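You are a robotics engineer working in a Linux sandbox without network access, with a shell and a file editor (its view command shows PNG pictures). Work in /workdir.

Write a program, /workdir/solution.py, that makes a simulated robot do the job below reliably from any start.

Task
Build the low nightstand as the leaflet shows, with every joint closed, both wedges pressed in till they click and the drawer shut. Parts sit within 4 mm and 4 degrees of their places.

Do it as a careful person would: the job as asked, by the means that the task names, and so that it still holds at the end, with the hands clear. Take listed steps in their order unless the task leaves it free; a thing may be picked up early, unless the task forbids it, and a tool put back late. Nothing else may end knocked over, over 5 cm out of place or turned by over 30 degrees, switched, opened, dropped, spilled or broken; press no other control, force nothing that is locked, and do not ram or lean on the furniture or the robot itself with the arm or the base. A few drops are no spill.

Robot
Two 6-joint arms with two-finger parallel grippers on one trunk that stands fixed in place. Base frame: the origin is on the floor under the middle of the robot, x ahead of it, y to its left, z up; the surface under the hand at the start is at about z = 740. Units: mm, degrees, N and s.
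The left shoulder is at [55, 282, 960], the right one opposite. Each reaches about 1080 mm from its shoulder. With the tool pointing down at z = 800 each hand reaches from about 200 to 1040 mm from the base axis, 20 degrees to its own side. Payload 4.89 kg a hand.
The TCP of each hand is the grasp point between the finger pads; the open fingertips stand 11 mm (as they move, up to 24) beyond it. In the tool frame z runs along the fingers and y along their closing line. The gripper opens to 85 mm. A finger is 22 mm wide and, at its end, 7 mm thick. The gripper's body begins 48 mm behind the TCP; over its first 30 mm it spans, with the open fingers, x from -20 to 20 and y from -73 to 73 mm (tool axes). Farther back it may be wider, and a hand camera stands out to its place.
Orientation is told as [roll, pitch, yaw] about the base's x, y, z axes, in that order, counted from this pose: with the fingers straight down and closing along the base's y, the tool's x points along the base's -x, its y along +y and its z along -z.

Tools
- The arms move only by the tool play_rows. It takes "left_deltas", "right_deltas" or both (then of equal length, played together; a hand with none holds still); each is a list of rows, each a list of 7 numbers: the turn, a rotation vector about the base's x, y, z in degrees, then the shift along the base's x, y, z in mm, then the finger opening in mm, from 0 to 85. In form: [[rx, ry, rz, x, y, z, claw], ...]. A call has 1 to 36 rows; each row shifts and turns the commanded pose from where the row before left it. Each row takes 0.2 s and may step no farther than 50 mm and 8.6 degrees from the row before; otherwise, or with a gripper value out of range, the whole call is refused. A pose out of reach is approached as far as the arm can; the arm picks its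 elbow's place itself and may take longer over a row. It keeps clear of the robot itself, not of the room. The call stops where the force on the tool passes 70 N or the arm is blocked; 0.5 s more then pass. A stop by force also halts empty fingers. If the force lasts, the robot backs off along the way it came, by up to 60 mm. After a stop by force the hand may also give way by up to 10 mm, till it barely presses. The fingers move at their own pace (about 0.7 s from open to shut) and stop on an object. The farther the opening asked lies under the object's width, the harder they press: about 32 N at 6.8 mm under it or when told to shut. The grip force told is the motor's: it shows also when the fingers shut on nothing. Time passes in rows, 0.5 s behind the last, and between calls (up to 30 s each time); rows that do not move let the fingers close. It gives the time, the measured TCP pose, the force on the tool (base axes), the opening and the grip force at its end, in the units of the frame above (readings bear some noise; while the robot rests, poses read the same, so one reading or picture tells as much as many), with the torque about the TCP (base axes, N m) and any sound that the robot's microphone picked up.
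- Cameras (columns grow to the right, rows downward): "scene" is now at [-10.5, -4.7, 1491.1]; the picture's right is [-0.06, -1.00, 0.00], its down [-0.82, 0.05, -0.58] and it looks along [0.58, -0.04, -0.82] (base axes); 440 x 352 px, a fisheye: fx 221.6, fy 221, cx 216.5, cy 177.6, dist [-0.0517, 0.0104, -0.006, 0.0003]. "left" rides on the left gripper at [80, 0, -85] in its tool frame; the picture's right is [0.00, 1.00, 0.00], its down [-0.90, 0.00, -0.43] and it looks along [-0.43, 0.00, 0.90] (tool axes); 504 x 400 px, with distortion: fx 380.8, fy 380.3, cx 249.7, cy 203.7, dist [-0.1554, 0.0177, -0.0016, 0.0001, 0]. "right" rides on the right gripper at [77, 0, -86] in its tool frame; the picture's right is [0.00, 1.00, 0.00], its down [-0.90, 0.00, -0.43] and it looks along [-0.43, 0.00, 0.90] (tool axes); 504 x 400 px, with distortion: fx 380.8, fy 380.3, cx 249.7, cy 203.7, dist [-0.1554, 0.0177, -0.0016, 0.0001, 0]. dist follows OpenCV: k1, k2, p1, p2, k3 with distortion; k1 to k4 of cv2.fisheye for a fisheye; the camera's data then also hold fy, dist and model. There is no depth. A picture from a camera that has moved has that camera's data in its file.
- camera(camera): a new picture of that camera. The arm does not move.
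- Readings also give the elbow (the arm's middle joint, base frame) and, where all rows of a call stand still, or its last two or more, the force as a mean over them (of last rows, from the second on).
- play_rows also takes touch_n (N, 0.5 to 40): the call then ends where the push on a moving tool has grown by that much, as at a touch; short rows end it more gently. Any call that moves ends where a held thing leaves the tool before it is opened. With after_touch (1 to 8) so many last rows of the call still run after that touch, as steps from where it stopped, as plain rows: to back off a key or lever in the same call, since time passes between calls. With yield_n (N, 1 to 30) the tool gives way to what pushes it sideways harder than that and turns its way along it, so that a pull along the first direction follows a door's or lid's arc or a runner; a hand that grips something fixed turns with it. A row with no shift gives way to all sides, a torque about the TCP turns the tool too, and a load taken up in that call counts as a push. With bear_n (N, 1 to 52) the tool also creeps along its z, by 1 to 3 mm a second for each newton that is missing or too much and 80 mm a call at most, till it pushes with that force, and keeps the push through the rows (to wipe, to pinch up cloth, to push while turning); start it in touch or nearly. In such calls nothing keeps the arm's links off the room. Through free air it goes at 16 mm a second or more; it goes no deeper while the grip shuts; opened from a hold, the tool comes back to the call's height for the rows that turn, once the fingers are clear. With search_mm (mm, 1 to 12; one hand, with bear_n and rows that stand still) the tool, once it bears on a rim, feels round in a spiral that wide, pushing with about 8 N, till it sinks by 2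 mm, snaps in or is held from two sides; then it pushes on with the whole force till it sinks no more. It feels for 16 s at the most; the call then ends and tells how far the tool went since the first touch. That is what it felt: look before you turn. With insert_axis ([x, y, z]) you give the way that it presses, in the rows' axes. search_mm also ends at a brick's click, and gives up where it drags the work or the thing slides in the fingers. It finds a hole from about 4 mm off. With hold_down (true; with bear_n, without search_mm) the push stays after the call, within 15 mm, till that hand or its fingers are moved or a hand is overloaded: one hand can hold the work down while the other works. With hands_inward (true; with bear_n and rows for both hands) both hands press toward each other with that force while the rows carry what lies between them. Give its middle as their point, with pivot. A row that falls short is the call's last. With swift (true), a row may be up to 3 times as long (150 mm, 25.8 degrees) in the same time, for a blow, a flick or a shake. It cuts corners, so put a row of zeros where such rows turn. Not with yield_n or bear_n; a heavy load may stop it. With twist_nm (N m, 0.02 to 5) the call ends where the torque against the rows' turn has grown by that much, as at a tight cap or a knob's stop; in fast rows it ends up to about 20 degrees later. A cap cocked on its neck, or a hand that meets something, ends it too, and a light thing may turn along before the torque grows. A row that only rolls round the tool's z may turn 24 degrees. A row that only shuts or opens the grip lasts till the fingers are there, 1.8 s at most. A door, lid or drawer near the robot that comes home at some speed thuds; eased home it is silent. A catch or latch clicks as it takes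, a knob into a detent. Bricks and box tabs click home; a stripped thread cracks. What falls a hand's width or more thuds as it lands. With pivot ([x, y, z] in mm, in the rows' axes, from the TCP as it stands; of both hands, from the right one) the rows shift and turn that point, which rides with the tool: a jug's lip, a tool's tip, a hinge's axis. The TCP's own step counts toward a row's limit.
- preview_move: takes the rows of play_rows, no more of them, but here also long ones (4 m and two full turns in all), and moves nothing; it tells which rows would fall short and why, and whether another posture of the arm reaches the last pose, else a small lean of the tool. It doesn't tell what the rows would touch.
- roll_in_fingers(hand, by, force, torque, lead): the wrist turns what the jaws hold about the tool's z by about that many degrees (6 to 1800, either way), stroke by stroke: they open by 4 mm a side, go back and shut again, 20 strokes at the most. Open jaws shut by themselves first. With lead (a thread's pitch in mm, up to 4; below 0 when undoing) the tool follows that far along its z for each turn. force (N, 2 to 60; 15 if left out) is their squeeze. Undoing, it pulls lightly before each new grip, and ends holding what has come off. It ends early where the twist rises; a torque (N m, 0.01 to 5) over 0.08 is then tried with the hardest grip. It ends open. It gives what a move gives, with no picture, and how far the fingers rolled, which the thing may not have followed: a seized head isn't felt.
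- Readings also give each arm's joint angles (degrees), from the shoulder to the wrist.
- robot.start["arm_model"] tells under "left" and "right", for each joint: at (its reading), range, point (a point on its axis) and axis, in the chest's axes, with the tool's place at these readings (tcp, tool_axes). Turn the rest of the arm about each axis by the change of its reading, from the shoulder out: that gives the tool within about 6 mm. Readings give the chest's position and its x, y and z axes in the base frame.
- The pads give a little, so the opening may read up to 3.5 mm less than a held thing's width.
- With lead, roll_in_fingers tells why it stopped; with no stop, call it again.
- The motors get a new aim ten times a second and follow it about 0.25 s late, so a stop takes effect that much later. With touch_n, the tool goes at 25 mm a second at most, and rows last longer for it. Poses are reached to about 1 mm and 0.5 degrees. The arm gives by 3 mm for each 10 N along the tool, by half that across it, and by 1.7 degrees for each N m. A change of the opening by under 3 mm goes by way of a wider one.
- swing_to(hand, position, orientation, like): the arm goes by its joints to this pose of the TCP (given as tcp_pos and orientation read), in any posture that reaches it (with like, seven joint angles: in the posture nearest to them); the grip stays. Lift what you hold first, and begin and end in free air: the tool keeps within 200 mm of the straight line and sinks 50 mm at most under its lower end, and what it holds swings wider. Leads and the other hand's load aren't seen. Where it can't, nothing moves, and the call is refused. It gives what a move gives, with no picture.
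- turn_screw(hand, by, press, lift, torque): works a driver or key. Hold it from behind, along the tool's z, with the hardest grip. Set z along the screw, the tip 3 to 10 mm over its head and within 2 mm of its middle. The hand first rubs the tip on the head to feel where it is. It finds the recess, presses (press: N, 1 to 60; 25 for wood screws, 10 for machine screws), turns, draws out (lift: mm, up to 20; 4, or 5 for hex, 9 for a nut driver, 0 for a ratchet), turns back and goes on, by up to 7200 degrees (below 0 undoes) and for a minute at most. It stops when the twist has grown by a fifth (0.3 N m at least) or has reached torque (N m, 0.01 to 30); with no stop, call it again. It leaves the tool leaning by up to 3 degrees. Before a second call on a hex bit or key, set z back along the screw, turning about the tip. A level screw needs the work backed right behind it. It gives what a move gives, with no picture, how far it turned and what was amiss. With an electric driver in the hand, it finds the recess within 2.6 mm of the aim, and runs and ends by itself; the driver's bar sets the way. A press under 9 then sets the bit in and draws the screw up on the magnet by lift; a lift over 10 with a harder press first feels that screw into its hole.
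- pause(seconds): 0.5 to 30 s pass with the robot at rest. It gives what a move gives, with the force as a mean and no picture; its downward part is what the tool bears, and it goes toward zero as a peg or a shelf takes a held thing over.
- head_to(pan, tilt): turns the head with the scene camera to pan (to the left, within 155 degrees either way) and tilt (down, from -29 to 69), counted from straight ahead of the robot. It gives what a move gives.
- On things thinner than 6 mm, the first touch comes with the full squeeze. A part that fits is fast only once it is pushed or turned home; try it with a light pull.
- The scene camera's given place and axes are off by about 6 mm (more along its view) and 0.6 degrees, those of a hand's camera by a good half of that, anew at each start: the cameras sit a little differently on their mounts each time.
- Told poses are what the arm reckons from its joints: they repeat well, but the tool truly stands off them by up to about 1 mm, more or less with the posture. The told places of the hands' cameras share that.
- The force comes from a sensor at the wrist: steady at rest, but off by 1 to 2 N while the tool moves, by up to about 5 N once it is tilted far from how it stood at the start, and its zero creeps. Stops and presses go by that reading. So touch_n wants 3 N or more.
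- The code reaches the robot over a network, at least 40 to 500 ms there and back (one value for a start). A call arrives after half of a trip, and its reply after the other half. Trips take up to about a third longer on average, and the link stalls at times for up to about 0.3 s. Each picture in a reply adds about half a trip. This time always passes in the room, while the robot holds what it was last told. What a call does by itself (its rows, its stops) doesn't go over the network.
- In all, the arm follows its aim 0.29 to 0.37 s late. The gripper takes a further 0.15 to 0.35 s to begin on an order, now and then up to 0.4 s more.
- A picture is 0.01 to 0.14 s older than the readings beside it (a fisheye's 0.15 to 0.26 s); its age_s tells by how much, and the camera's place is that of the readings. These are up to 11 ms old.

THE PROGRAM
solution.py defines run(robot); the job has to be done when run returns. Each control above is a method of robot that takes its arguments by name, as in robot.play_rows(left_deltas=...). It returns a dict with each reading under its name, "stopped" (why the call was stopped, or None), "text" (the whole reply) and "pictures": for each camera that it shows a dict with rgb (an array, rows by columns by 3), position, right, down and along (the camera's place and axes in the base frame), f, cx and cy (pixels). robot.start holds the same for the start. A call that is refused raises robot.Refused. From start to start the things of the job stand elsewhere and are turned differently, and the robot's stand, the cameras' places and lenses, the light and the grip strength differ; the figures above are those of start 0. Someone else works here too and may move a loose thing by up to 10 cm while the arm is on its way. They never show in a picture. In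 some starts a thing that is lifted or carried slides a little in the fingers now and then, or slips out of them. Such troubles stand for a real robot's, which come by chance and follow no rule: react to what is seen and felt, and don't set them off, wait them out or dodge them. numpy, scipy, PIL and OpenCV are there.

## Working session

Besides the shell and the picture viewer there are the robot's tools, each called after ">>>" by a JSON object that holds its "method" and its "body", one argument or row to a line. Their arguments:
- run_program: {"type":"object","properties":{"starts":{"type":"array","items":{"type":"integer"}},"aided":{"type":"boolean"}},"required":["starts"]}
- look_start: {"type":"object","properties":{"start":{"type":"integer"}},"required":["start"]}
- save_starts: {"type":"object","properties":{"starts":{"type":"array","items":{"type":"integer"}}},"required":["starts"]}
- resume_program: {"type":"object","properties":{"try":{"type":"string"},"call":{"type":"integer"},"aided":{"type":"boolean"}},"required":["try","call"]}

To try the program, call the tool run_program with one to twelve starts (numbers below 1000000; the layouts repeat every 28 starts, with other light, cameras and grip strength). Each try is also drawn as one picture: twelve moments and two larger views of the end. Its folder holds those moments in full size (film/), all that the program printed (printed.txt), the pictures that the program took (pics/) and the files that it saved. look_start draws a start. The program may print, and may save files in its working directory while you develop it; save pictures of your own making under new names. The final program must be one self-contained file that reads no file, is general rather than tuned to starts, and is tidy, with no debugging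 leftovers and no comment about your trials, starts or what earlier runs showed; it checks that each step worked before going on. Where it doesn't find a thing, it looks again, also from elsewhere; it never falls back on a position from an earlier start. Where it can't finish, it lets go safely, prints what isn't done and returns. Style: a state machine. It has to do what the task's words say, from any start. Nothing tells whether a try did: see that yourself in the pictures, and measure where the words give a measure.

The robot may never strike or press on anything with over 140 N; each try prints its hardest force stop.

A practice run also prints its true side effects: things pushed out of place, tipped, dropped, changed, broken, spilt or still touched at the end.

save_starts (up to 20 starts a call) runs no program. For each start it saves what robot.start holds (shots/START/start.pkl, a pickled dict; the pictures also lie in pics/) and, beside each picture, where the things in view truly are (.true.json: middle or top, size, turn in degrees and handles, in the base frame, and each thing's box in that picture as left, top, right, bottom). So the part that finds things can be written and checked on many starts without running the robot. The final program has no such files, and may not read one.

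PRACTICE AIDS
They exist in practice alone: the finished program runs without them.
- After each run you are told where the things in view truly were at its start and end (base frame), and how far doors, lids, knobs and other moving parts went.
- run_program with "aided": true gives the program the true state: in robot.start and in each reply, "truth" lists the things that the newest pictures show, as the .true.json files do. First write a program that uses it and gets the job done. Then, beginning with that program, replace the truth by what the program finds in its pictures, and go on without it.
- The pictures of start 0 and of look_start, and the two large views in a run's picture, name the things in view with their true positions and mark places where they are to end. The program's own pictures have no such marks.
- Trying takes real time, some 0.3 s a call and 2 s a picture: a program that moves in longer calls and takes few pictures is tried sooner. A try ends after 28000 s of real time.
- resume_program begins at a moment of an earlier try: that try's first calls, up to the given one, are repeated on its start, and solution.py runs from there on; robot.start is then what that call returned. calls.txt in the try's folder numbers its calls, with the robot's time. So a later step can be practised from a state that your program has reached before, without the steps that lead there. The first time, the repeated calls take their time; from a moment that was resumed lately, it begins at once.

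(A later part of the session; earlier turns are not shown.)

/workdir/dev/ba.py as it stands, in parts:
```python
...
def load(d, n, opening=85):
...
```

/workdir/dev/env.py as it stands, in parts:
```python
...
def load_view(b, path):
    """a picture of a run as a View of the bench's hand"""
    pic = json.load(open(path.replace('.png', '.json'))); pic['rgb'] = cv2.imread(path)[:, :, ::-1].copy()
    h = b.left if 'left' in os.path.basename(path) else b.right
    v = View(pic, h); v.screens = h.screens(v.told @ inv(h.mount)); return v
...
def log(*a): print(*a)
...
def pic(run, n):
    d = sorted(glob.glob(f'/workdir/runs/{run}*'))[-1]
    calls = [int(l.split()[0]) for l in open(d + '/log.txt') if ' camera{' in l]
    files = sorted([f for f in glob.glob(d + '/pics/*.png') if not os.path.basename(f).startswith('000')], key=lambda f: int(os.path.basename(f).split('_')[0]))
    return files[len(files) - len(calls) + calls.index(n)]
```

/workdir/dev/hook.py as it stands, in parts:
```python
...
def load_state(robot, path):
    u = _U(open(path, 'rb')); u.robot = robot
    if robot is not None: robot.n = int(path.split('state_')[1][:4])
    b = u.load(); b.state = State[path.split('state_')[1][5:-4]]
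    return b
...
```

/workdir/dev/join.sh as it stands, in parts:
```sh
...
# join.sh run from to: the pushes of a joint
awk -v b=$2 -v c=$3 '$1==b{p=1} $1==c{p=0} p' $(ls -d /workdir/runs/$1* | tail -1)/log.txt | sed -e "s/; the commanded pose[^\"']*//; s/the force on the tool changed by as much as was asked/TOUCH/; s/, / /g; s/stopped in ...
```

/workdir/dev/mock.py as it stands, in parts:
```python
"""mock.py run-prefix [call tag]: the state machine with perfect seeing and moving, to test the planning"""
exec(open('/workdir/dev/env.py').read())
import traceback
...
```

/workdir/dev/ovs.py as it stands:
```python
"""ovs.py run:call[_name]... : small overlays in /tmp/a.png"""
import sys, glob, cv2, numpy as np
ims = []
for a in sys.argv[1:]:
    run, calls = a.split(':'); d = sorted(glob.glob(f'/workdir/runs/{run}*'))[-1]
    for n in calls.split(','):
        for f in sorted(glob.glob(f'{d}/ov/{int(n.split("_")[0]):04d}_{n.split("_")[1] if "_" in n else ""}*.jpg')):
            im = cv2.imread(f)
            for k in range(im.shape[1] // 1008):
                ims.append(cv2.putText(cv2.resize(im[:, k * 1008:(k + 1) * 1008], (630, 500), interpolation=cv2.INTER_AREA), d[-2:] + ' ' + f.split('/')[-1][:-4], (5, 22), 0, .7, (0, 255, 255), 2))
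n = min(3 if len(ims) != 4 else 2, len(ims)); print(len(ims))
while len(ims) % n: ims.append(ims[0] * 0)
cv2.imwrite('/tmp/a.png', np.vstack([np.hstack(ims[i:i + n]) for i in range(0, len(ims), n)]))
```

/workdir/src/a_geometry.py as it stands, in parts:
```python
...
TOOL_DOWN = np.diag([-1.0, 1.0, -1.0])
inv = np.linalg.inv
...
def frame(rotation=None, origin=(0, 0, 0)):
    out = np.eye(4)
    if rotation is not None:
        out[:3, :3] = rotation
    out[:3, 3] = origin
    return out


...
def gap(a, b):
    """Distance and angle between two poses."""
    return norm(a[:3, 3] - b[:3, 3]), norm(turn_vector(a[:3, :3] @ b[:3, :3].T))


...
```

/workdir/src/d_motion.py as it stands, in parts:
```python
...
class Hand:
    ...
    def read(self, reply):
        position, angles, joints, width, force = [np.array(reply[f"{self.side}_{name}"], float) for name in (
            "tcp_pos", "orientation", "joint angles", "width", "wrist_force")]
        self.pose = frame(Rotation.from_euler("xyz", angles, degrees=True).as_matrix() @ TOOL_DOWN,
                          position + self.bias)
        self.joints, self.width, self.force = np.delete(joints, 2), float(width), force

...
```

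```bash
cd /workdir; for s in 1 4 5 6 7; do echo == $s; awk '/STEP JOIN/{a=$0} /^## .* JOIN .*back board/{print substr(a,14,70); print; p=1; next} /^## /{p=0} p&&/touch_n|TROUBLE/' runs/032_start$s/log.txt | sed -e "s/; the commanded pose[^\"']*//; s/the force on the tool changed by as much as was asked/TOUCH/; s/, / /g; s/stopped in row//; s/(right hand)//; s/(left hand)//; s/{'touch_n': /T/; s/ t=[0-9.]*//; s/'s line as far along as the tool got//; s/c=0 -> //; s/ w=8.0//; s/d=\[[-0-9.]* [-0-9.]* /[/" | cut -c1-150; done
```

```text
== 1
hand 1 w 8.0 cover 0.78 [ -0. -69.  85.] [-0.   -0.26 -0.97] station N
## 218 JOIN lowest back board
230 T4} Rx8 [-10.4] [755.7 -425.5 1124.9] [-0.3 -15.0 -175.1] F[-0.1 -0.5 -1.6] M[0.08 0.07 -0.03] w=7.9 g=39.7 
231 T8} Rx36 [-143.2] [755.8 -425.6 980.6] [-0.2 -14.9 -175.1] F[-0.3 -0.6 -1.5] M[0.11 0.05 -0.02] w=7.9 g=39.6 
232 T8} Rx30 [-119.4] [756.1 -425.3 863.0] [-0.2 -15.0 -175.1] F[-0.1 0.3 3.9] M[0.03 0.42 -0.02] w=7.9 g=40.0 
hand 1 w 8.0 cover 1.00 [ 0. -1. 51.] [-0. -0. -1.] station None None 
## 264 JOIN middle back board
274 T4} Rx8 [-10.2] [825.6 -418.7 1090.4] [0.3 0.4 4.9] F[-0.5 -0.5 -1.3] M[0.07 -0.06 -0.03] w=7.9 g=39.8 
275 T8} Rx36 [-141.9] [825.3 -418.7 950.4] [0.3 0.4 4.9] F[-0.2 -0.6 -1.7] M[0.1 0.01 -0.03] w=7.9 g=39.7 
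276 T8} Rx8 [-31.5] [825.2 -419.0 918.5] [0.3 0.4 4.9] F[-0.2 -0.9 -1.7] M[0.13 0.0 -0.02] w=7.9 g=40.1 
hand 1 w 8.0 cover 1.00 [-0. -1. 51.] [ 0.  0. -1.] station None None 
## 307 JOIN top back board
318 T4} Rx9 [-10.5] [824.8 -419.8 1090.2] [0.6 -0.1 4.8] F[0.3 -1.2 -1.4] M[0.17 0.05 -0.02] w=7.9 g=39.6 
319 T8} Rx21 [-83.5] [824.5 -419.4 1007.0] [0.6 -0.1 4.8] F[-0.8 -1.2 0.2] M[0.19 -0.03 0.0] w=7.9 g=40.0 
== 4
hand 1 w 8.0 cover 0.38 [ -0. -13. 101.] [ 0. -0. -1.] station None No
## 213 JOIN lowest back board
223 T4} Rx8 [-10.1] [814.3 -419.0 1141.6] [-0.4 -0.3 -174.6] F[-0.5 0.6 -0.5] M[-0.11 0.0 -0.03] w=8.1 g=23.9 
224 T8} Rx36 [-143.6] [814.3 -418.9 998.0] [-0.4 -0.3 -174.7] F[-1.2 -0.1 -0.8] M[-0.01 -0.06 -0.02] w=8.1 g=24.4 
225 T8} Rx30 [-119.7] [813.4 -418.9 878.9] [-0.4 -0.4 -174.6] F[-4.2 0.2 2.3] M[-0.12 0.07 -0.02] w=8.1 g=24.0 
hand 1 w 8.0 cover 1.00 [ 0. -1. 51.] [ 0.   -0.04 -1.  ] station None
## 266 JOIN middle back board
275 T4} Rx8 [-9.5] [825.1 -417.1 1092.0] [0.4 2.3 4.9] F[0.7 1.2 0.8] M[-0.17 0.18 -0.03] w=8.1 g=23.7 
276 T8} Rx36 [-142.7] [823.9 -417.0 1074.9] [0.5 2.4 4.9] F[-5.1 0.6 -0.1] M[-0.12 -0.18 -0.02] w=8.1 g=23.9 [" 7 : TOUCH"]
277 T16} Rx36 [-140.6] [823.5 -416.8 1069.0] [0.4 2.2 4.9] F[-5.5 0.7 0.0] M[-0.15 -0.07 -0.01] w=8.1 g=23.8 [" 5 : TOUCH"]
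!! TROUBLE 285 JOIN the back board has shifted too far in the right hand
286 T25} Rx6 [45.0] [827.0 -416.7 1146.9] [0.5 1.8 4.9] F[-0.5 -0.3 -1.2] M[0.04 -0.05 -0.05] w=8.1 g=24.4 
hand 1 w 8.0 cover 1.00 [ 0. 31. 59.] [-0.    0.25 -0.97] station None
## 310 JOIN middle back board
318 T4} Rx9 [-10.8] [855.2 -415.3 1099.2] [-0.1 -14.9 5.2] F[-0.2 -0.7 0.0] M[0.08 -0.04 -0.02] w=8.1 g=23.8 
319 T8} Rx36 [-142.1] [854.9 -415.3 958.4] [-0.1 -14.9 5.2] F[-0.7 -0.6 0.2] M[0.06 -0.08 -0.02] w=8.1 g=24.4 
320 T8} Rx8 [-31.6] [855.4 -415.1 927.3] [-0.1 -14.9 5.2] F[-0.5 -0.1 0.5] M[-0.05 -0.05 -0.06] w=8.1 g=24.2 
hand 1 w 8.0 cover 1.00 [ 0. -2. 51.] [ 0. -0. -1.] station None None 
## 352 JOIN top back board
366 T4} Rx9 [-10.8] [825.8 -419.4 1096.9] [0.3 -0.6 5.3] F[0.2 0.6 2.3] M[-0.12 0.21 -0.04] w=8.1 g=24.2 [" 6 : TOUCH"]
368 T4} Rx8 [-10.1] [825.5 -420.4 1096.9] [0.3 -0.7 5.3] F[-0.5 0.3 0.9] M[-0.08 0.02 -0.05] w=8.1 g=23.6 [" 5 : TOUCH"]
370 T4} Rx8 [-9.4] [825.6 -418.3 1089.8] [0.3 -0.6 5.4] F[-1.0 1.1 -0.9] M[-0.17 -0.13 -0.04] w=8.1 g=24.4 
371 T8} Rx21 [-84.0] [825.6 -418.0 1006.3] [0.3 -0.6 5.3] F[-0.6 1.1 0.9] M[-0.14 -0.14 -0.03] w=8.1 g=23.8 
== 5
hand 1 w 8.0 cover 0.78 [ -0. -70.  85.] [ 0.   -0.26 -0.97] station N
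## 178 JOIN lowest back board
!! TROUBLE 183 JOIN the back board is not where it was
184 T25} Rx6 [0.0] [708.9 -429.4 1170.9] [0.1 -14.7 -175.7] F[0.6 -0.7 -0.1] M[0.08 0.13 -0.03] g=42.5 
hand 1 w 8.0 cover 0.78 [ -0. -70.  85.] [ 0.   -0.26 -0.97] station N
## 184 JOIN lowest back board
197 T4} Rx9 [-10.5] [753.5 -428.8 1134.0] [-1.5 -14.8 -175.5] F[0.0 -0.1 1.9] M[-0.01 0.07 -0.01] g=43.1 [" 7 : TOUCH"]
199 T4} Rx8 [-9.4] [754.6 -429.7 1128.7] [-1.5 -14.7 -175.4] F[-0.3 -0.7 -0.2] M[0.08 0.03 -0.02] g=42.5 
200 T8} Rx36 [-142.0] [755.2 -430.0 988.4] [-1.4 -14.6 -175.4] F[-0.4 0.2 1.7] M[-0.23 -0.07 0.0] g=42.6 
201 T8} Rx31 [-122.2] [754.5 -429.0 868.6] [-1.5 -14.6 -175.3] F[-2.1 0.5 0.9] M[-0.13 -0.23 0.0] g=42.6 [" 31 : TOUCH"]
hand 1 w 8.0 cover 1.00 [-0. -6. 61.] [ 0.    0.01 -1.  ] station None
## 233 JOIN middle back board
243 T4} Rx8 [-10.1] [815.7 -424.3 1101.8] [0.5 -0.7 4.3] F[-1.4 -1.0 3.5] M[0.09 -0.45 -0.03] g=43.6 
244 T8} Rx36 [-141.9] [816.5 -423.9 1092.4] [0.3 -0.9 4.2] F[2.7 0.0 0.1] M[0.02 -0.25 -0.01] g=42.4 [" 5 : TOUCH"]
245 T16} Rx36 [-143.2] [817.9 -424.0 1086.2] [0.5 -1.0 4.1] F[3.8 -0.7 -1.5] M[0.18 -0.29 -0.04] g=42.5 [" 6 : TOUCH"]
!! TROUBLE 253 JOIN the back board has shifted too far in the right hand
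254 T25} Rx6 [45.0] [813.4 -423.7 1158.2] [0.3 0.4 4.6] F[-0.7 -0.9 -0.7] M[0.12 -0.1 -0.02] g=43.0 
hand 1 w 8.0 cover 0.99 [  0. -32.  77.] [ 0.   -0.26 -0.97] station N
## 282 JOIN middle back board
292 T4} Rx9 [-10.6] [853.3 -420.3 1125.8] [0.6 -15.0 3.6] F[-0.2 -0.9 1.3] M[0.15 -0.22 0.06] g=42.8 [" 7 : TOUCH"]
294 T4} Rx8 [-9.4] [854.7 -422.8 1118.8] [0.6 -14.7 3.5] F[-0.9 0.0 -0.3] M[-0.01 -0.12 0.01] g=43.0 
295 T8} Rx36 [-141.9] [854.3 -422.8 978.8] [0.6 -14.7 3.5] F[-0.7 -0.1 -0.5] M[0.05 -0.1 0.01] g=42.4 
296 T8} Rx8 [-31.5] [854.5 -422.7 947.7] [0.5 -14.8 3.5] F[-1.4 0.3 0.3] M[0.01 -0.16 0.0] g=42.4 
hand 1 w 8.0 cover 1.00 [-0. -0. 50.] [ 0. -0. -1.] station None None 
## 326 JOIN top back board
338 T4} Rx8 [-10.3] [819.6 -425.1 1096.6] [1.1 1.4 3.7] F[-0.8 -1.8 3.4] M[0.22 -0.54 -0.04] g=42.7 
339 T8} Rx21 [-83.4] [820.9 -424.6 1090.2] [1.0 1.3 3.7] F[3.3 -0.5 0.0] M[0.1 -0.17 0.0] g=42.5 [" 5 : TOUCH"]
340 T16} Rx20 [-79.4] [822.2 -424.7 1086.5] [1.1 0.7 3.7] F[5.4 -0.1 1.1] M[0.11 -0.4 0.01] g=42.9 [" 5 : TOUCH"]
!! TROUBLE 348 JOIN the back board has shifted too far in the right hand
349 T25} Rx6 [44.9] [817.7 -425.2 1152.7] [1.2 2.9 3.7] F[-0.2 -0.9 -0.2] M[0.12 -0.01 -0.01] g=42.9 
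hand 1 w 8.0 cover 1.00 [-2.  6. 54.] [-0.02 -0.36 -0.93] station None
## 349 JOIN top back board
360 T4} Rx8 [-9.6] [817.0 -424.3 1094.3] [-0.1 21.1 -176.1] F[-0.5 -0.5 -0.2] M[0.07 -0.02 0.01] g=43.0 
361 T8} Rx21 [-83.6] [816.8 -424.5 1010.8] [-0.1 21.1 -176.1] F[-0.6 -0.3 0.8] M[0.04 -0.11 0.01] g=42.9 
== 6
hand 1 w 8.0 cover 0.71 [  0. -67.  88.] [ 0.   -0.27 -0.96] station N
## 195 JOIN lowest back board
205 T4} Rx8 [-10.2] [760.3 -427.2 1135.4] [-0.7 -15.8 -175.3] F[-1.6 -1.5 1.5] M[0.23 -0.1 -0.04] w=7.9 g=30.9 [" 7 : TOUCH"]
207 T4} Rx8 [-9.7] [760.4 -428.5 1129.5] [-0.7 -16.2 -174.9] F[-1.6 -2.4 -1.9] M[0.3 -0.11 -0.08] w=7.9 g=30.8 
208 T8} Rx36 [-143.7] [760.9 -428.7 985.7] [-0.7 -16.2 -174.9] F[-2.1 -1.7 -1.8] M[0.2 -0.16 -0.07] w=7.9 g=31.0 
209 T8} Rx30 [-119.8] [760.4 -428.2 865.8] [-0.7 -16.0 -174.9] F[-2.2 -1.8 -0.9] M[0.23 -0.19 -0.09] w=7.9 g=30.8 
hand 1 w 8.0 cover 1.00 [-0. -0. 61.] [ 0.   -0.01 -1.  ] station None
## 240 JOIN middle back board
249 T4} Rx8 [-10.0] [826.5 -423.2 1103.5] [0.6 -0.4 4.7] F[0.6 -0.9 -1.2] M[0.15 0.09 0.0] w=7.9 g=30.4 
250 T8} Rx36 [-142.6] [826.9 -422.6 959.2] [0.6 -0.4 4.7] F[-0.5 0.1 -1.0] M[0.03 -0.07 0.03] w=7.9 g=30.7 
251 T8} Rx8 [-31.7] [827.0 -422.4 928.8] [0.6 -0.4 4.7] F[-0.1 -0.9 0.6] M[0.16 -0.1 0.02] w=7.9 g=30.7 
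hand 1 w 8.0 cover 1.00 [ 0. -1. 51.] [-0.    0.04 -1.  ] station None
## 280 JOIN top back board
288 T4} Rx8 [-9.8] [829.0 -422.6 1092.0] [0.4 0.6 4.8] F[-0.5 -0.4 -1.3] M[0.08 -0.09 0.0] w=7.9 g=30.9 
289 T8} Rx22 [-84.3] [828.7 -422.2 1008.6] [0.4 0.6 4.8] F[-0.2 -0.7 -1.2] M[0.14 -0.04 0.0] w=7.9 g=30.5 
== 7
hand 1 w 8.0 cover 0.76 [ -0. -70.  86.] [ 0.   -0.26 -0.96] station N
## 216 JOIN lowest back board
229 T4} Rx8 [-9.2] [755.8 -426.1 1141.6] [-1.2 -14.9 -175.6] F[7.4 -1.2 6.7] M[0.22 0.24 -0.08] w=8.1 g=41.6 [" 3 : TOUCH"]
231 T4} Rx8 [-9.3] [754.1 -427.3 1127.1] [-1.3 -15.2 -175.6] F[9.3 -0.1 7.6] M[0.17 0.59 -0.1] w=8.1 g=41.7 
232 T8} Rx36 [-142.8] [754.0 -427.6 1000.7] [-1.3 -15.2 -175.6] F[5.4 -0.4 1.3] M[0.09 0.34 -0.04] w=8.1 g=42.5 [" 34 : TOUCH"]
233 T16} Rx35 [-138.1] [754.3 -427.5 1000.7] [-1.2 -15.1 -175.6] F[3.9 -0.9 3.1] M[0.14 0.33 -0.05] w=8.1 g=41.6 [" 4 : TOUCH"]
!! TROUBLE 237 JOIN the back board is not where it was
238 T25} Rx6 [45.0] [752.6 -428.0 1182.9] [-1.3 -15.3 -175.6] F[1.6 -1.4 -1.4] M[0.2 0.21 -0.08] w=8.1 g=42.1 
hand 1 w 8.0 cover 0.68 [ -1. -69.  88.] [-0.02 -0.26 -0.97] station N
## 238 JOIN lowest back board
!! TROUBLE 243 JOIN the back board is not where it was
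244 T25} Rx6 [0.0] [710.9 -426.9 1174.3] [-0.7 -14.0 -175.8] F[4.9 -1.6 -0.7] M[0.26 -0.32 -0.09] w=8.1 g=41.7 
hand 1 w 8.0 cover 0.68 [ -1. -69.  88.] [-0.02 -0.26 -0.97] station N
## 244 JOIN lowest back board
!! TROUBLE 249 JOIN the back board is not where it was
250 T25} Rx6 [0.0] [710.2 -426.0 1172.5] [-1.3 -15.1 -175.8] F[4.9 -0.7 0.1] M[0.13 -0.2 -0.04] w=8.1 g=42.1 
hand 1 w 8.0 cover 0.68 [ -1. -69.  88.] [-0.02 -0.26 -0.97] station N
## 250 JOIN lowest back board
!! TROUBLE 255 JOIN the back board is not where it was
256 T25} Rx6 [0.0] [709.9 -426.5 1172.8] [-0.9 -15.2 -175.4] F[5.3 -1.8 -0.7] M[0.25 -0.21 -0.08] w=8.1 g=41.4 
hand 1 w 8.0 cover 0.68 [ -1. -69.  88.] [-0.02 -0.26 -0.97] station N
## 256 JOIN lowest back board
!! TROUBLE 261 JOIN the back board is not where it was
262 T25} Rx6 [0.0] [709.7 -426.6 1172.4] [-1.1 -15.3 -175.6] F[5.4 -2.2 0.2] M[0.24 -0.24 -0.09] w=8.1 g=42.0 
hand 1 w 8.0 cover 0.68 [ -1. -69.  88.] [-0.02 -0.26 -0.97] station N
## 262 JOIN lowest back board
!! TROUBLE 267 JOIN the back board is not where it was
268 T25} Rx6 [0.0] [709.8 -426.2 1173.3] [-1.0 -14.9 -175.6] F[4.4 -1.6 -1.0] M[0.23 -0.04 -0.06] w=8.1 g=41.6 
hand 1 w 8.0 cover 0.68 [ -1. -69.  88.] [-0.02 -0.26 -0.97] station N
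## 268 JOIN lowest back board
!! TROUBLE 273 JOIN the back board is not where it was
```

```bash
cd /workdir; f(){ awk -v b=$2 -v c=$3 '$1==b||$2==b{p=1} $1==c{p=0} p' runs/032_start$1/log.txt | sed -e "s/; the commanded pose[^\"']*//; s/the force on the tool changed by as much as was asked/TOUCH/; s/, / /g" | grep -v "camera\|view errors" | cut -c1-170; }; f 7 216 240; echo; f 5 178 186; for s in 1 4 5 6; do echo == $s; awk '/^## .* JOIN .*back board/{p=1; next} /^## /{p=0} p&&/align/{a=$0} p&&/touch_n.: 4/{print $1, a, ($0~/stopped/?"TOUCH":""); a=""}' runs/032_start$s/log.txt; done
```

```text
   doubt 10.40 -> 0.33 with 1 views 0.2s
   FIT back board 2 n=266 share=0.68 moved [ 1.9  0.2 -1.1  0.2  0.3  0.5] mine-true [0.0 0.8 2.1] tilt 91
   STEP JOIN hand 1 w 8.0 cover 0.76 [ -0. -70.  86.] [ 0.   -0.26 -0.96] station None None 0.4s
## 216 JOIN lowest back board t=554
217 t=557.6  Lx8 d=[-243.9 166.2 -81.3] c=34 -> [499.3 379.6 1130.4] [-0.1 -0.3 0.1] F[0.3 -0.9 0.2] M[0.13 0.06 0.01] w=33.9 g=0.1 
218 t=565.2  Rx34 d=[-32.0 -480.2 153.4] c=0 -> [753.5 -426.9 1171.8] [0.0 -15.6 -175.4] F[2.0 -1.0 -1.1] M[0.16 0.34 -0.07] w=8.1 g=41.8 
   FIT back board 1 n=80 share=0.93 moved [ 0.1  0.4  0.5 -0.1 -0.8 -0.4] mine-true [3.4 -2.8 0.2] tilt 1
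220 t=569.9  Lx17 d=[158.0 -621.0 144.9] c=34 -> [656.6 -241.7 1274.6] [0.0 -32.2 -47.8] F[-0.1 1.1 0.2] M[-0.15 0.06 -0.1] w=33.9 g=0.0 
222 t=572.0  Lx6 d=[127.6 -7.4 -119.4] c=34 -> [784.5 -248.9 1155.4] [-0.2 -52.3 -77.6] F[-0.4 1.5 -0.5] M[-0.22 0.03 -0.08] w=33.9 g=0.0 
   doubt 4.62 -> 1.60 with 2 views 0.3s
   FIT back board 3 n=280 share=0.79 moved [-0.7  0.5  2.4 -0.5  0.5  0. ] mine-true [2.3 -3.2 -0.7] tilt 1
   ALL back board 3 n=279 share=0.79 moved [-0.1  0.1 -0.  -0.5  0.1  0. ] mine-true [2.3 -3.5 -0.5] tilt 1
   ALL post 3 n=442 share=0.81 moved [ 0.  -1.5 -1.  -0.1  0.2 -0.7] mine-true [0.5 -1.8 0.1] tilt 0
   ALL post 3 n=449 share=0.83 moved [-0.3  1.  -1.1  0.1 -0.1  1.5] mine-true [1.9 -2.1 0.1] tilt 0
224 t=575.1  Rx7 d=[1.3 0.4 -33.1] c=0 -> [755.9 -425.4 1143.9] [-0.7 -14.7 -175.7] F[9.1 -1.3 10.0] M[0.18 0.55 -0.05] w=8.1 g=41.6 
      align [[-0.36 1.46 4.55] [-0.31 1.46 6.01]]
225 t=576.1  Rx2 d=[-0.9 -0.8 -4.9] c=0 -> [755.8 -426.1 1141.2] [-0.8 -14.7 -175.7] F[9.0 -0.7 14.7] M[0.23 0.41 -0.07] w=8.1 g=41.5 
      align [[0.16 1.31 1.85] [0.32 1.3 3.3]]
226 t=577.0  Rx1 d=[-1.3 0.0 -2.6] c=0 -> [754.3 -426.4 1138.0] [-1.3 -14.9 -175.6] F[9.4 -1.3 14.9] M[0.3 0.4 -0.1] w=8.1 g=41.3 
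      align [[-0.42 -0.52 -1.18] [-0.14 -0.52 -0.57]]
227 t=577.9  Rx1 d=[0.5 0.0 0.9] c=0 -> [754.8 -426.2 1138.0] [-1.2 -15.0 -175.6] F[9.4 -1.4 14.1] M[0.21 0.43 -0.09] w=8.1 g=41.9 
      align [[-0.41 -0.16 -1.08] [-0.24 -0.16 -0.9]]
228 t=578.7  Rx1 d=[0.0 0.0 1.0] c=0 -> [754.8 -426.5 1138.1] [-1.3 -15.0 -175.6] F[8.0 -0.7 10.0] M[0.22 0.31 -0.09] w=8.1 g=41.6 
      align [[-0.28 -0.19 -0.98] [-0.0 -0.19 -0.81]]
229 t=579.9 {'touch_n': 4} Rx8 d=[-0.0 0.0 -9.2] c=0 -> [755.8 -426.1 1141.6] [-1.2 -14.9 -175.6] F[7.4 -1.2 6.7] M[0.22 0.24 -0.08] w=8.1 g=41.6 ["stopped in row 3 (righ
230 t=581.0  Rx2 d=[-0.9 -1.5 -4.5] c=0 -> [753.4 -427.3 1138.2] [-1.3 -15.2 -175.6] F[8.6 -0.4 10.5] M[0.19 0.49 -0.09] w=8.1 g=41.5 
231 t=583.3 {'touch_n': 4} Rx8 d=[-0.0 0.0 -9.3] c=0 -> [754.1 -427.3 1127.1] [-1.3 -15.2 -175.6] F[9.3 -0.1 7.6] M[0.17 0.59 -0.1] w=8.1 g=41.7 
232 t=590.6 {'touch_n': 8} Rx36 d=[-0.0 0.0 -142.8] c=0 -> [754.0 -427.6 1000.7] [-1.3 -15.2 -175.6] F[5.4 -0.4 1.3] M[0.09 0.34 -0.04] w=8.1 g=42.5 ["stopped in row 34 (
233 t=592.0 {'touch_n': 16} Rx35 d=[-0.0 0.0 -138.1] c=0 -> [754.3 -427.5 1000.7] [-1.2 -15.1 -175.6] F[3.9 -0.9 3.1] M[0.14 0.33 -0.05] w=8.1 g=41.6 ["stopped in row 4 (
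234 t=597.2  Rx23 d=[0.5 1.0 137.4] c=0 -> [752.8 -428.0 1138.7] [-1.3 -15.3 -175.6] F[1.9 -1.2 -1.3] M[0.18 0.25 -0.07] w=8.1 g=41.9 
   FIT back board 1 n=83 share=0.54 moved [-0.4 -0.  -0.9  0.1  8.4  0.2] mine-true [72.9 0.3 61.7] tilt 75
236 t=599.6  Lx5 d=[-102.6 -21.9 16.7] c=34 -> [682.4 -270.6 1172.2] [-0.2 -52.5 -47.9] F[0.2 1.7 -0.2] M[-0.22 0.05 -0.21] w=33.9 g=0.1 
   doubt 10.41 -> 0.31 with 1 views 0.1s
   FIT back board 2 n=238 share=0.30 moved [-1.1 -0.1  0.7  0.2  0.3  0.7] mine-true [67.7 -0.5 50.1] tilt 75
!! TROUBLE 237 JOIN the back board is not where it was
238 t=602.9 {'touch_n': 25} Rx6 d=[0.0 0.0 45.0] c=0 -> [752.6 -428.0 1182.9] [-1.3 -15.3 -175.6] F[1.6 -1.4 -1.4] M[0.2 0.21 -0.08] w=8.1 g=42.1 
## 238 FIND lowest back board t=603
   STEP JOIN hand 1 w 8.0 cover 0.68 [ -1. -69.  88.] [-0.02 -0.26 -0.97] station None None 0.4s
## 238 JOIN lowest back board t=603
239 t=607.6  Lx18 d=[-182.6 650.2 -42.5] c=34 -> [499.3 379.7 1130.0] [0.1 -0.1 -0.3] F[0.0 -0.2 0.2] M[0.03 0.01 -0.01] w=33.9 g=0.0 

   doubt 10.40 -> 0.32 with 1 views 0.2s
   FIT back board 2 n=277 share=0.72 moved [ 1.6  0.  -1.7  0.1 -0.4  0. ] mine-true [-0.6 0.7 1.5] tilt 90
   STEP JOIN hand 1 w 8.0 cover 0.78 [ -0. -70.  85.] [ 0.   -0.26 -0.97] station None None 0.4s
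## 178 JOIN lowest back board t=477
179 t=481.0  Lx10 d=[-299.5 234.4 -19.9] c=34 -> [500.7 380.9 1131.2] [-0.1 -0.4 -0.1] F[0.0 -0.5 0.2] M[0.07 0.01 -0.01] w=34.0 g=0.1 
180 t=488.7  Rx33 d=[-80.8 -410.6 213.0] c=0 -> [753.4 -429.5 1171.3] [0.1 -14.6 -175.7] F[0.5 -0.6 -0.5] M[0.07 0.16 -0.03] w=8.0 g=43.0 
   FIT back board 1 n=82 share=0.83 moved [ 0.5 -0.3  2.4  0.  -4.7  0.2] mine-true [-2.5 0.8 -6.4] tilt 0
182 t=493.7  Lx18 d=[183.8 -649.2 78.2] c=34 -> [685.1 -268.4 1209.2] [0.4 -52.4 -48.2] F[-1.4 4.1 -1.3] M[-0.44 -0.19 -0.19] w=34.0 g=0.0 
   doubt 10.41 -> 0.30 with 1 views 0.1s
   FIT back board 2 n=252 share=0.54 moved [-0.6 -0.5  1.6  0.1 -0.3  0.6] mine-true [-1.6 0.1 -0.0] tilt 0
!! TROUBLE 183 JOIN the back board is not where it was
184 t=496.7 {'touch_n': 25} Rx6 d=[-45.0 0.0 0.0] c=0 -> [708.9 -429.4 1170.9] [0.1 -14.7 -175.7] F[0.6 -0.7 -0.1] M[0.08 0.13 -0.03] w=8.0 g=42.5 
## 184 FIND lowest back board t=497
   STEP JOIN hand 1 w 8.0 cover 0.78 [ -0. -70.  85.] [ 0.   -0.26 -0.97] station None None 0.5s
## 184 JOIN lowest back board t=497
185 t=501.6  Lx18 d=[-184.1 648.9 -78.9] c=34 -> [500.3 380.2 1130.4] [-0.2 -0.3 0.1] F[-0.5 -0.7 -0.1] M[0.1 -0.05 0.0] w=34.0 g=0.1 
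== 1
230       align [[-0.63, 0.49, -0.88], [0.04, 0.49, 0.37]] 
274       align [[0.65, 0.3, 0.15], [0.65, 0.3, -0.79]] 
318       align [[0.27, 0.52, 0.45], [-0.4, 0.52, 0.5]] 
== 4
223       align [[0.95, 0.22, 0.06], [0.08, 0.22, -0.37]] 
275       align [[-0.96, -0.42, -0.53], [0.35, -0.42, -0.53]] 
318       align [[-0.16, -0.55, 0.82], [0.63, -0.55, 0.4]] 
366       align [[0.69, -0.32, -0.06], [-0.28, -0.32, 0.79]] TOUCH
368  TOUCH
370  
== 5
197       align [[0.17, 0.58, 0.48], [0.62, 0.58, 0.3]] TOUCH
199  
243       align [[-0.75, 0.44, -0.13], [0.12, 0.44, 0.15]] 
292       align [[0.43, 0.31, 0.63], [-0.15, 0.31, 0.33]] TOUCH
294  
338       align [[0.32, -0.3, 0.3], [0.03, -0.3, -0.96]] 
360       align [[-0.09, 0.0, -0.47], [-0.23, 0.0, -0.42]] 
== 6
205       align [[0.03, 0.23, 0.21], [-0.4, 0.23, -0.46]] TOUCH
207  
249       align [[-0.33, 0.23, -0.28], [0.79, 0.23, -0.03]] 
288       align [[-1.04, -0.49, -0.37], [0.16, -0.49, -0.2]] 
```

```bash
cd /workdir; python dev/ovs.py 032_start7:223_all 032_start5:183 && echo ok
```

```text
5
ok
```

View /tmp/a.png

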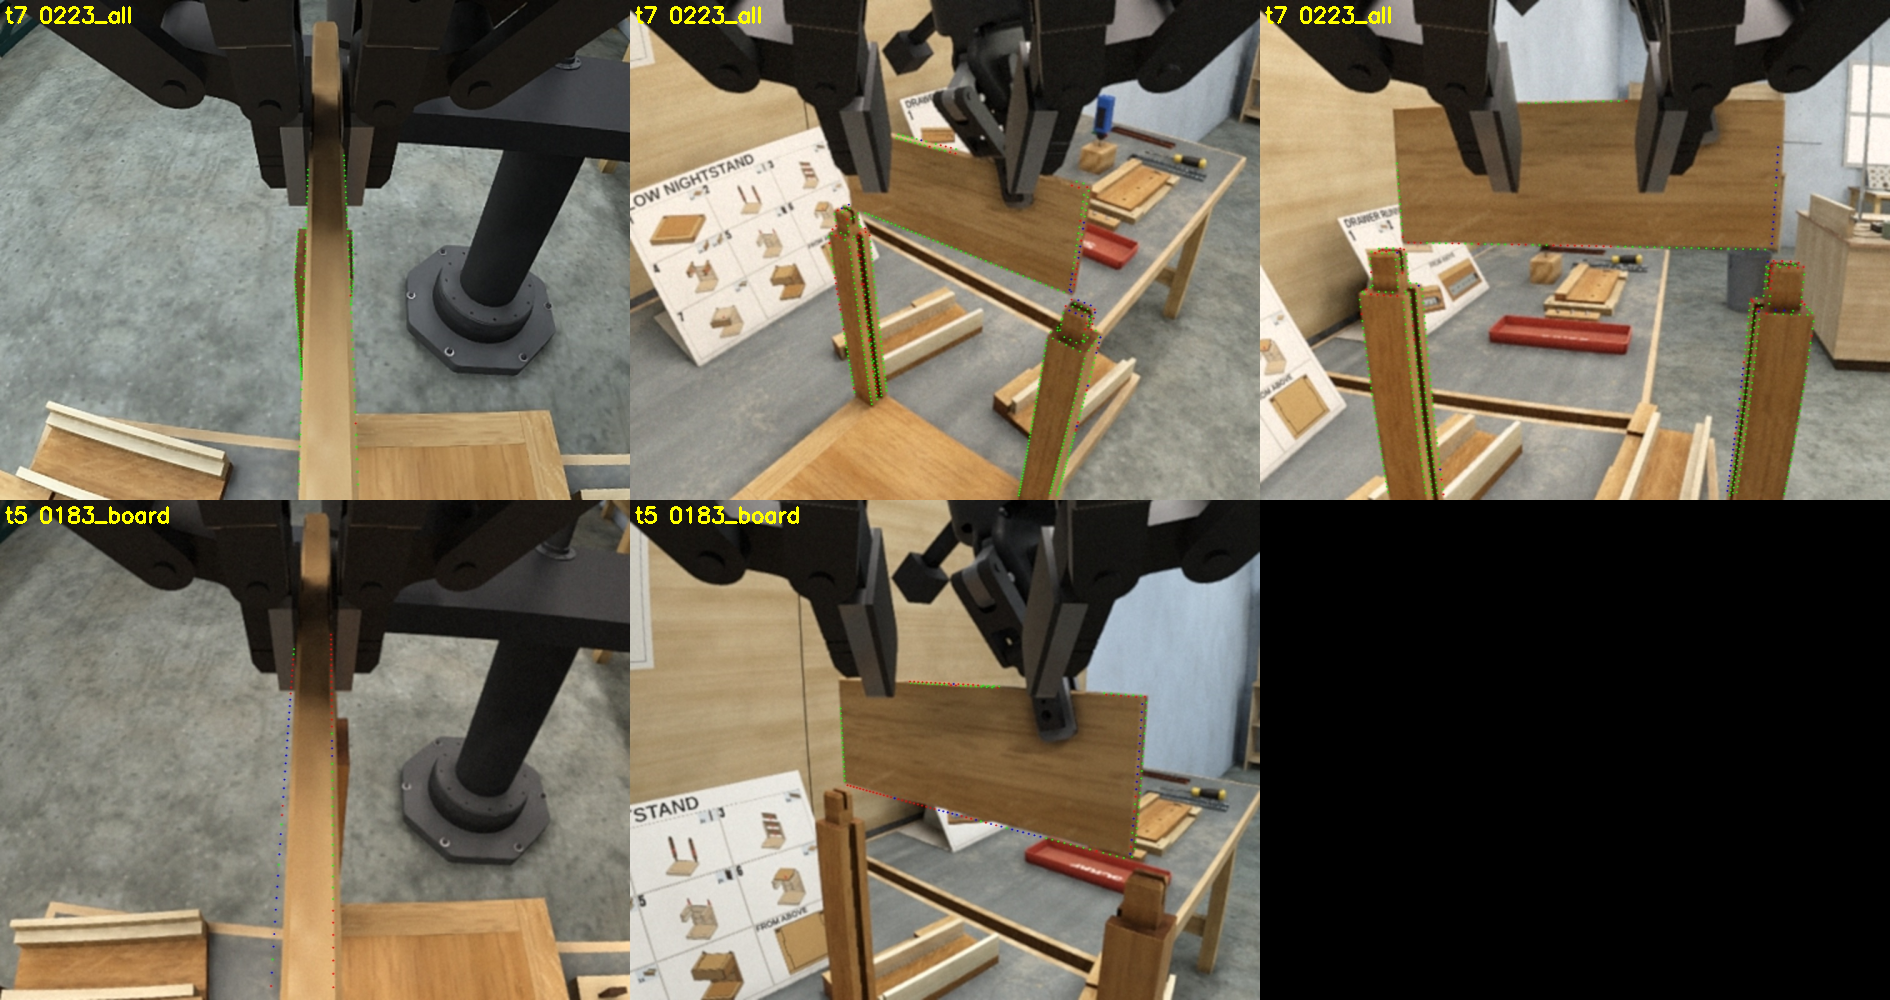

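```bash
cd /workdir; cat dev/env.py; ls runs/032_start7/pics | sed -n 1,6p; cat runs/032_start7/pics/$(ls runs/032_start7/pics | grep json | sed -n 20p); sed -n 218,225p runs/032_start7/calls.txt | cut -c1-200
```

```text
import sys, os, pickle, glob, json, time
os.environ['OMP_NUM_THREADS'] = '1'
for _f in sorted(glob.glob('/workdir/src/*.py')):
    exec(compile(open(_f).read(), _f, 'exec'))
np.set_printoptions(suppress=True, linewidth=200, precision=2)
def draw(v, things, all_things=None, sc=2, span=2):
    im = cv2.resize(np.ascontiguousarray(v.rgb[:, :, ::-1]), None, fx=sc, fy=sc, interpolation=cv2.INTER_CUBIC)
    for t in things:
        m = EdgeMatch(v, t, all_things or things, span)
        for p, o, w in zip(m.pixels, m.offsets, m.weights):
            c = (255, 0, 0) if w < .2 else (0, 255, 0) if abs(o) < .7 else (0, 0, 255)
            cv2.circle(im, tuple(np.round(((p + .5) * sc - .5) * 16).astype(int)), 14, c, -1, cv2.LINE_AA, 4)
    return np.ascontiguousarray(im[::-1, ::-1]) if not v.fisheye else im
def mosaic(ims, n, path):
    ims = list(ims)
    while len(ims) % n: ims.append(np.zeros_like(ims[0]))
    cv2.imwrite(path, np.vstack([np.hstack(ims[i:i+n]) for i in range(0, len(ims), n)]))
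def load_survey(d):
    start, out = pickle.load(open(f'{d}/survey.pkl', 'rb'))
    class R: pass
    R.start = start
    b = Bench(R); views = []; truth = {}
    for side, reading, r in out:
        h = getattr(b, side)
        for k in b.hands: k.read(reading)
        v = View(r['pictures'][side], h); v.screens = h.screens(h.pose) + h.other.screens(); views.append(v)
        for t in r.get('truth', []): truth[(t['name'], tuple(t['centre']))] = t
    return b, views, list(truth.values())
def load_view(b, path):
    """a picture of a run as a View of the bench's hand"""
    pic = json.load(open(path.replace('.png', '.json'))); pic['rgb'] = cv2.imread(path)[:, :, ::-1].copy()
    h = b.left if 'left' in os.path.basename(path) else b.right
    v = View(pic, h); v.screens = h.screens(v.told @ inv(h.mount)); return v
_cwd = os.getcwd(); os.chdir('/tmp'); exec(open('/workdir/dev/hook.py').read()); os.chdir(_cwd)
def log(*a): print(*a)
def rel(a, b):
    d = inv(a) @ b
    return np.r_[d[:3, 3], turn_vector(d[:3, :3])].round(2)
def state(run, n, tag=''):
    return load_state(None, sorted(glob.glob(f'/workdir/runs/{run}*/state_{n:04d}_{tag}*.pkl'), key=os.path.getmtime)[-1])
def pic(run, n):
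    d = sorted(glob.glob(f'/workdir/runs/{run}*'))[-1]
    calls = [int(l.split()[0]) for l in open(d + '/log.txt') if ' camera{' in l]
    files = sorted([f for f in glob.glob(d + '/pics/*.png') if not os.path.basename(f).startswith('000')], key=lambda f: int(os.path.basename(f).split('_')[0]))
    return files[len(files) - len(calls) + calls.index(n)]
000_left.json
000_left.png
000_right.json
000_right.png
000_scene.json
000_scene.png
{"position": [651.8, -96.4, 863.1], "right": [0.6574, 0.7535, 0.0009], "down": [0.1535, -0.1352, 0.9788], "along": [0.7378, -0.6433, -0.2046], "f": 380.8, "cx": 249.7, "cy": 203.7, "fy": 380.3, "dist": [-0.1554, 0.0177, -0.0016, 0.0001, 0], "model": "radial", "age_s": 0.08}218 565.2 s play_rows
219 565.2 s camera
220 569.9 s play_rows
221 569.9 s camera
222 572.0 s play_rows
223 572.0 s camera
224 575.1 s play_rows
225 576.1 s play_rows
```

```bash
cd /workdir; cat > /tmp/s.py <<'E'
exec(open('/workdir/dev/env.py').read())
import re
for run in ('032_start7','032_start5','032_start1'):
    f = sorted(glob.glob(f'/workdir/runs/{run}/state_*.pkl'))[-1]; b = load_state(None, f).bench
    lines = [l for l in open(f'/workdir/runs/{run}/log.txt') if re.match(r'\d+ t=', l)]
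    rows = []
    for a, c in zip(lines, lines[1:]):
        if ' camera{' in c:
            side = 'left' if 'left' in c else 'right'
            m = re.search(r' %sx\d+ d=.* -> (\[.*?\]) (\[.*?\]) F(\[.*?\]) M(\[.*?\])' % side[0].upper(), a)
            if not m: continue
            pos, ang, F, M = [np.array(eval(g)) for g in m.groups()]
            h = getattr(b, side); v = load_view(b, pic(run, int(c.split()[0])))
            age = json.load(open(pic(run, int(c.split()[0])).replace('.png', '.json')))['age_s']
            p = frame(Rotation.from_euler("xyz", ang, degrees=True).as_matrix() @ TOOL_DOWN, pos + h.bias)
            rows.append((int(c.split()[0]), *gap(v.told @ inv(h.mount), p), age, float(c.split()[1][2:]) - float(a.split()[1][2:])))
    rows = np.array(rows); print(run, len(rows), np.percentile(rows[:, 1:], [50, 90, 100], axis=0).T); print(rows[np.argsort(-rows[:, 1])[:6]])
E
python /tmp/s.py
```

```text
032_start7 77 [[0.29 0.53 0.78]
 [0.08 0.15 0.2 ]
 [0.08 0.09 0.09]
 [0.   0.   0.  ]]
[[253.     0.78   0.07   0.07   0.  ]
 [243.     0.7    0.06   0.07   0.  ]
 [ 73.     0.57   0.07   0.08   0.  ]
 [ 63.     0.55   0.02   0.08   0.  ]
 [175.     0.55   0.09   0.09   0.  ]
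 [ 61.     0.55   0.05   0.06   0.  ]]
032_start5 141 [[0.3  0.49 0.7 ]
 [0.08 0.13 0.18]
 [0.04 0.05 0.06]
 [0.   0.   0.  ]]
[[406.     0.7    0.1    0.04   0.  ]
 [159.     0.64   0.11   0.03   0.  ]
 [ 10.     0.59   0.1    0.05   0.  ]
 [ 42.     0.58   0.1    0.04   0.  ]
 [ 77.     0.57   0.07   0.03   0.  ]
 [ 32.     0.55   0.1    0.03   0.  ]]
032_start1 155 [[0.28 0.49 0.73]
 [0.09 0.15 0.24]
 [0.04 0.05 0.05]
 [0.   0.   0.  ]]
[[264.     0.73   0.01   0.03   0.  ]
 [127.     0.65   0.09   0.04   0.  ]
 [ 19.     0.64   0.11   0.04   0.  ]
 [325.     0.64   0.14   0.04   0.  ]
 [150.     0.59   0.16   0.04   0.  ]
 [478.     0.58   0.06   0.04   0.  ]]
```

```bash
cd /workdir; cat > /tmp/s.py <<'E'
import cv2, numpy as np
im = cv2.imread('/workdir/runs/032_start7/ov/0223_all.jpg')
a = im[:, 2016:]; b = im[:, 1008:2016]
out = np.hstack([cv2.resize(c, None, fx=2, fy=2, interpolation=cv2.INTER_CUBIC) for c in (a[140:640, 140:340], a[140:640, 720:920], b[200:700, 620:820])])
cv2.imwrite('/tmp/a.png', out)
E
python /tmp/s.py && echo ok
```

```text
ok
```

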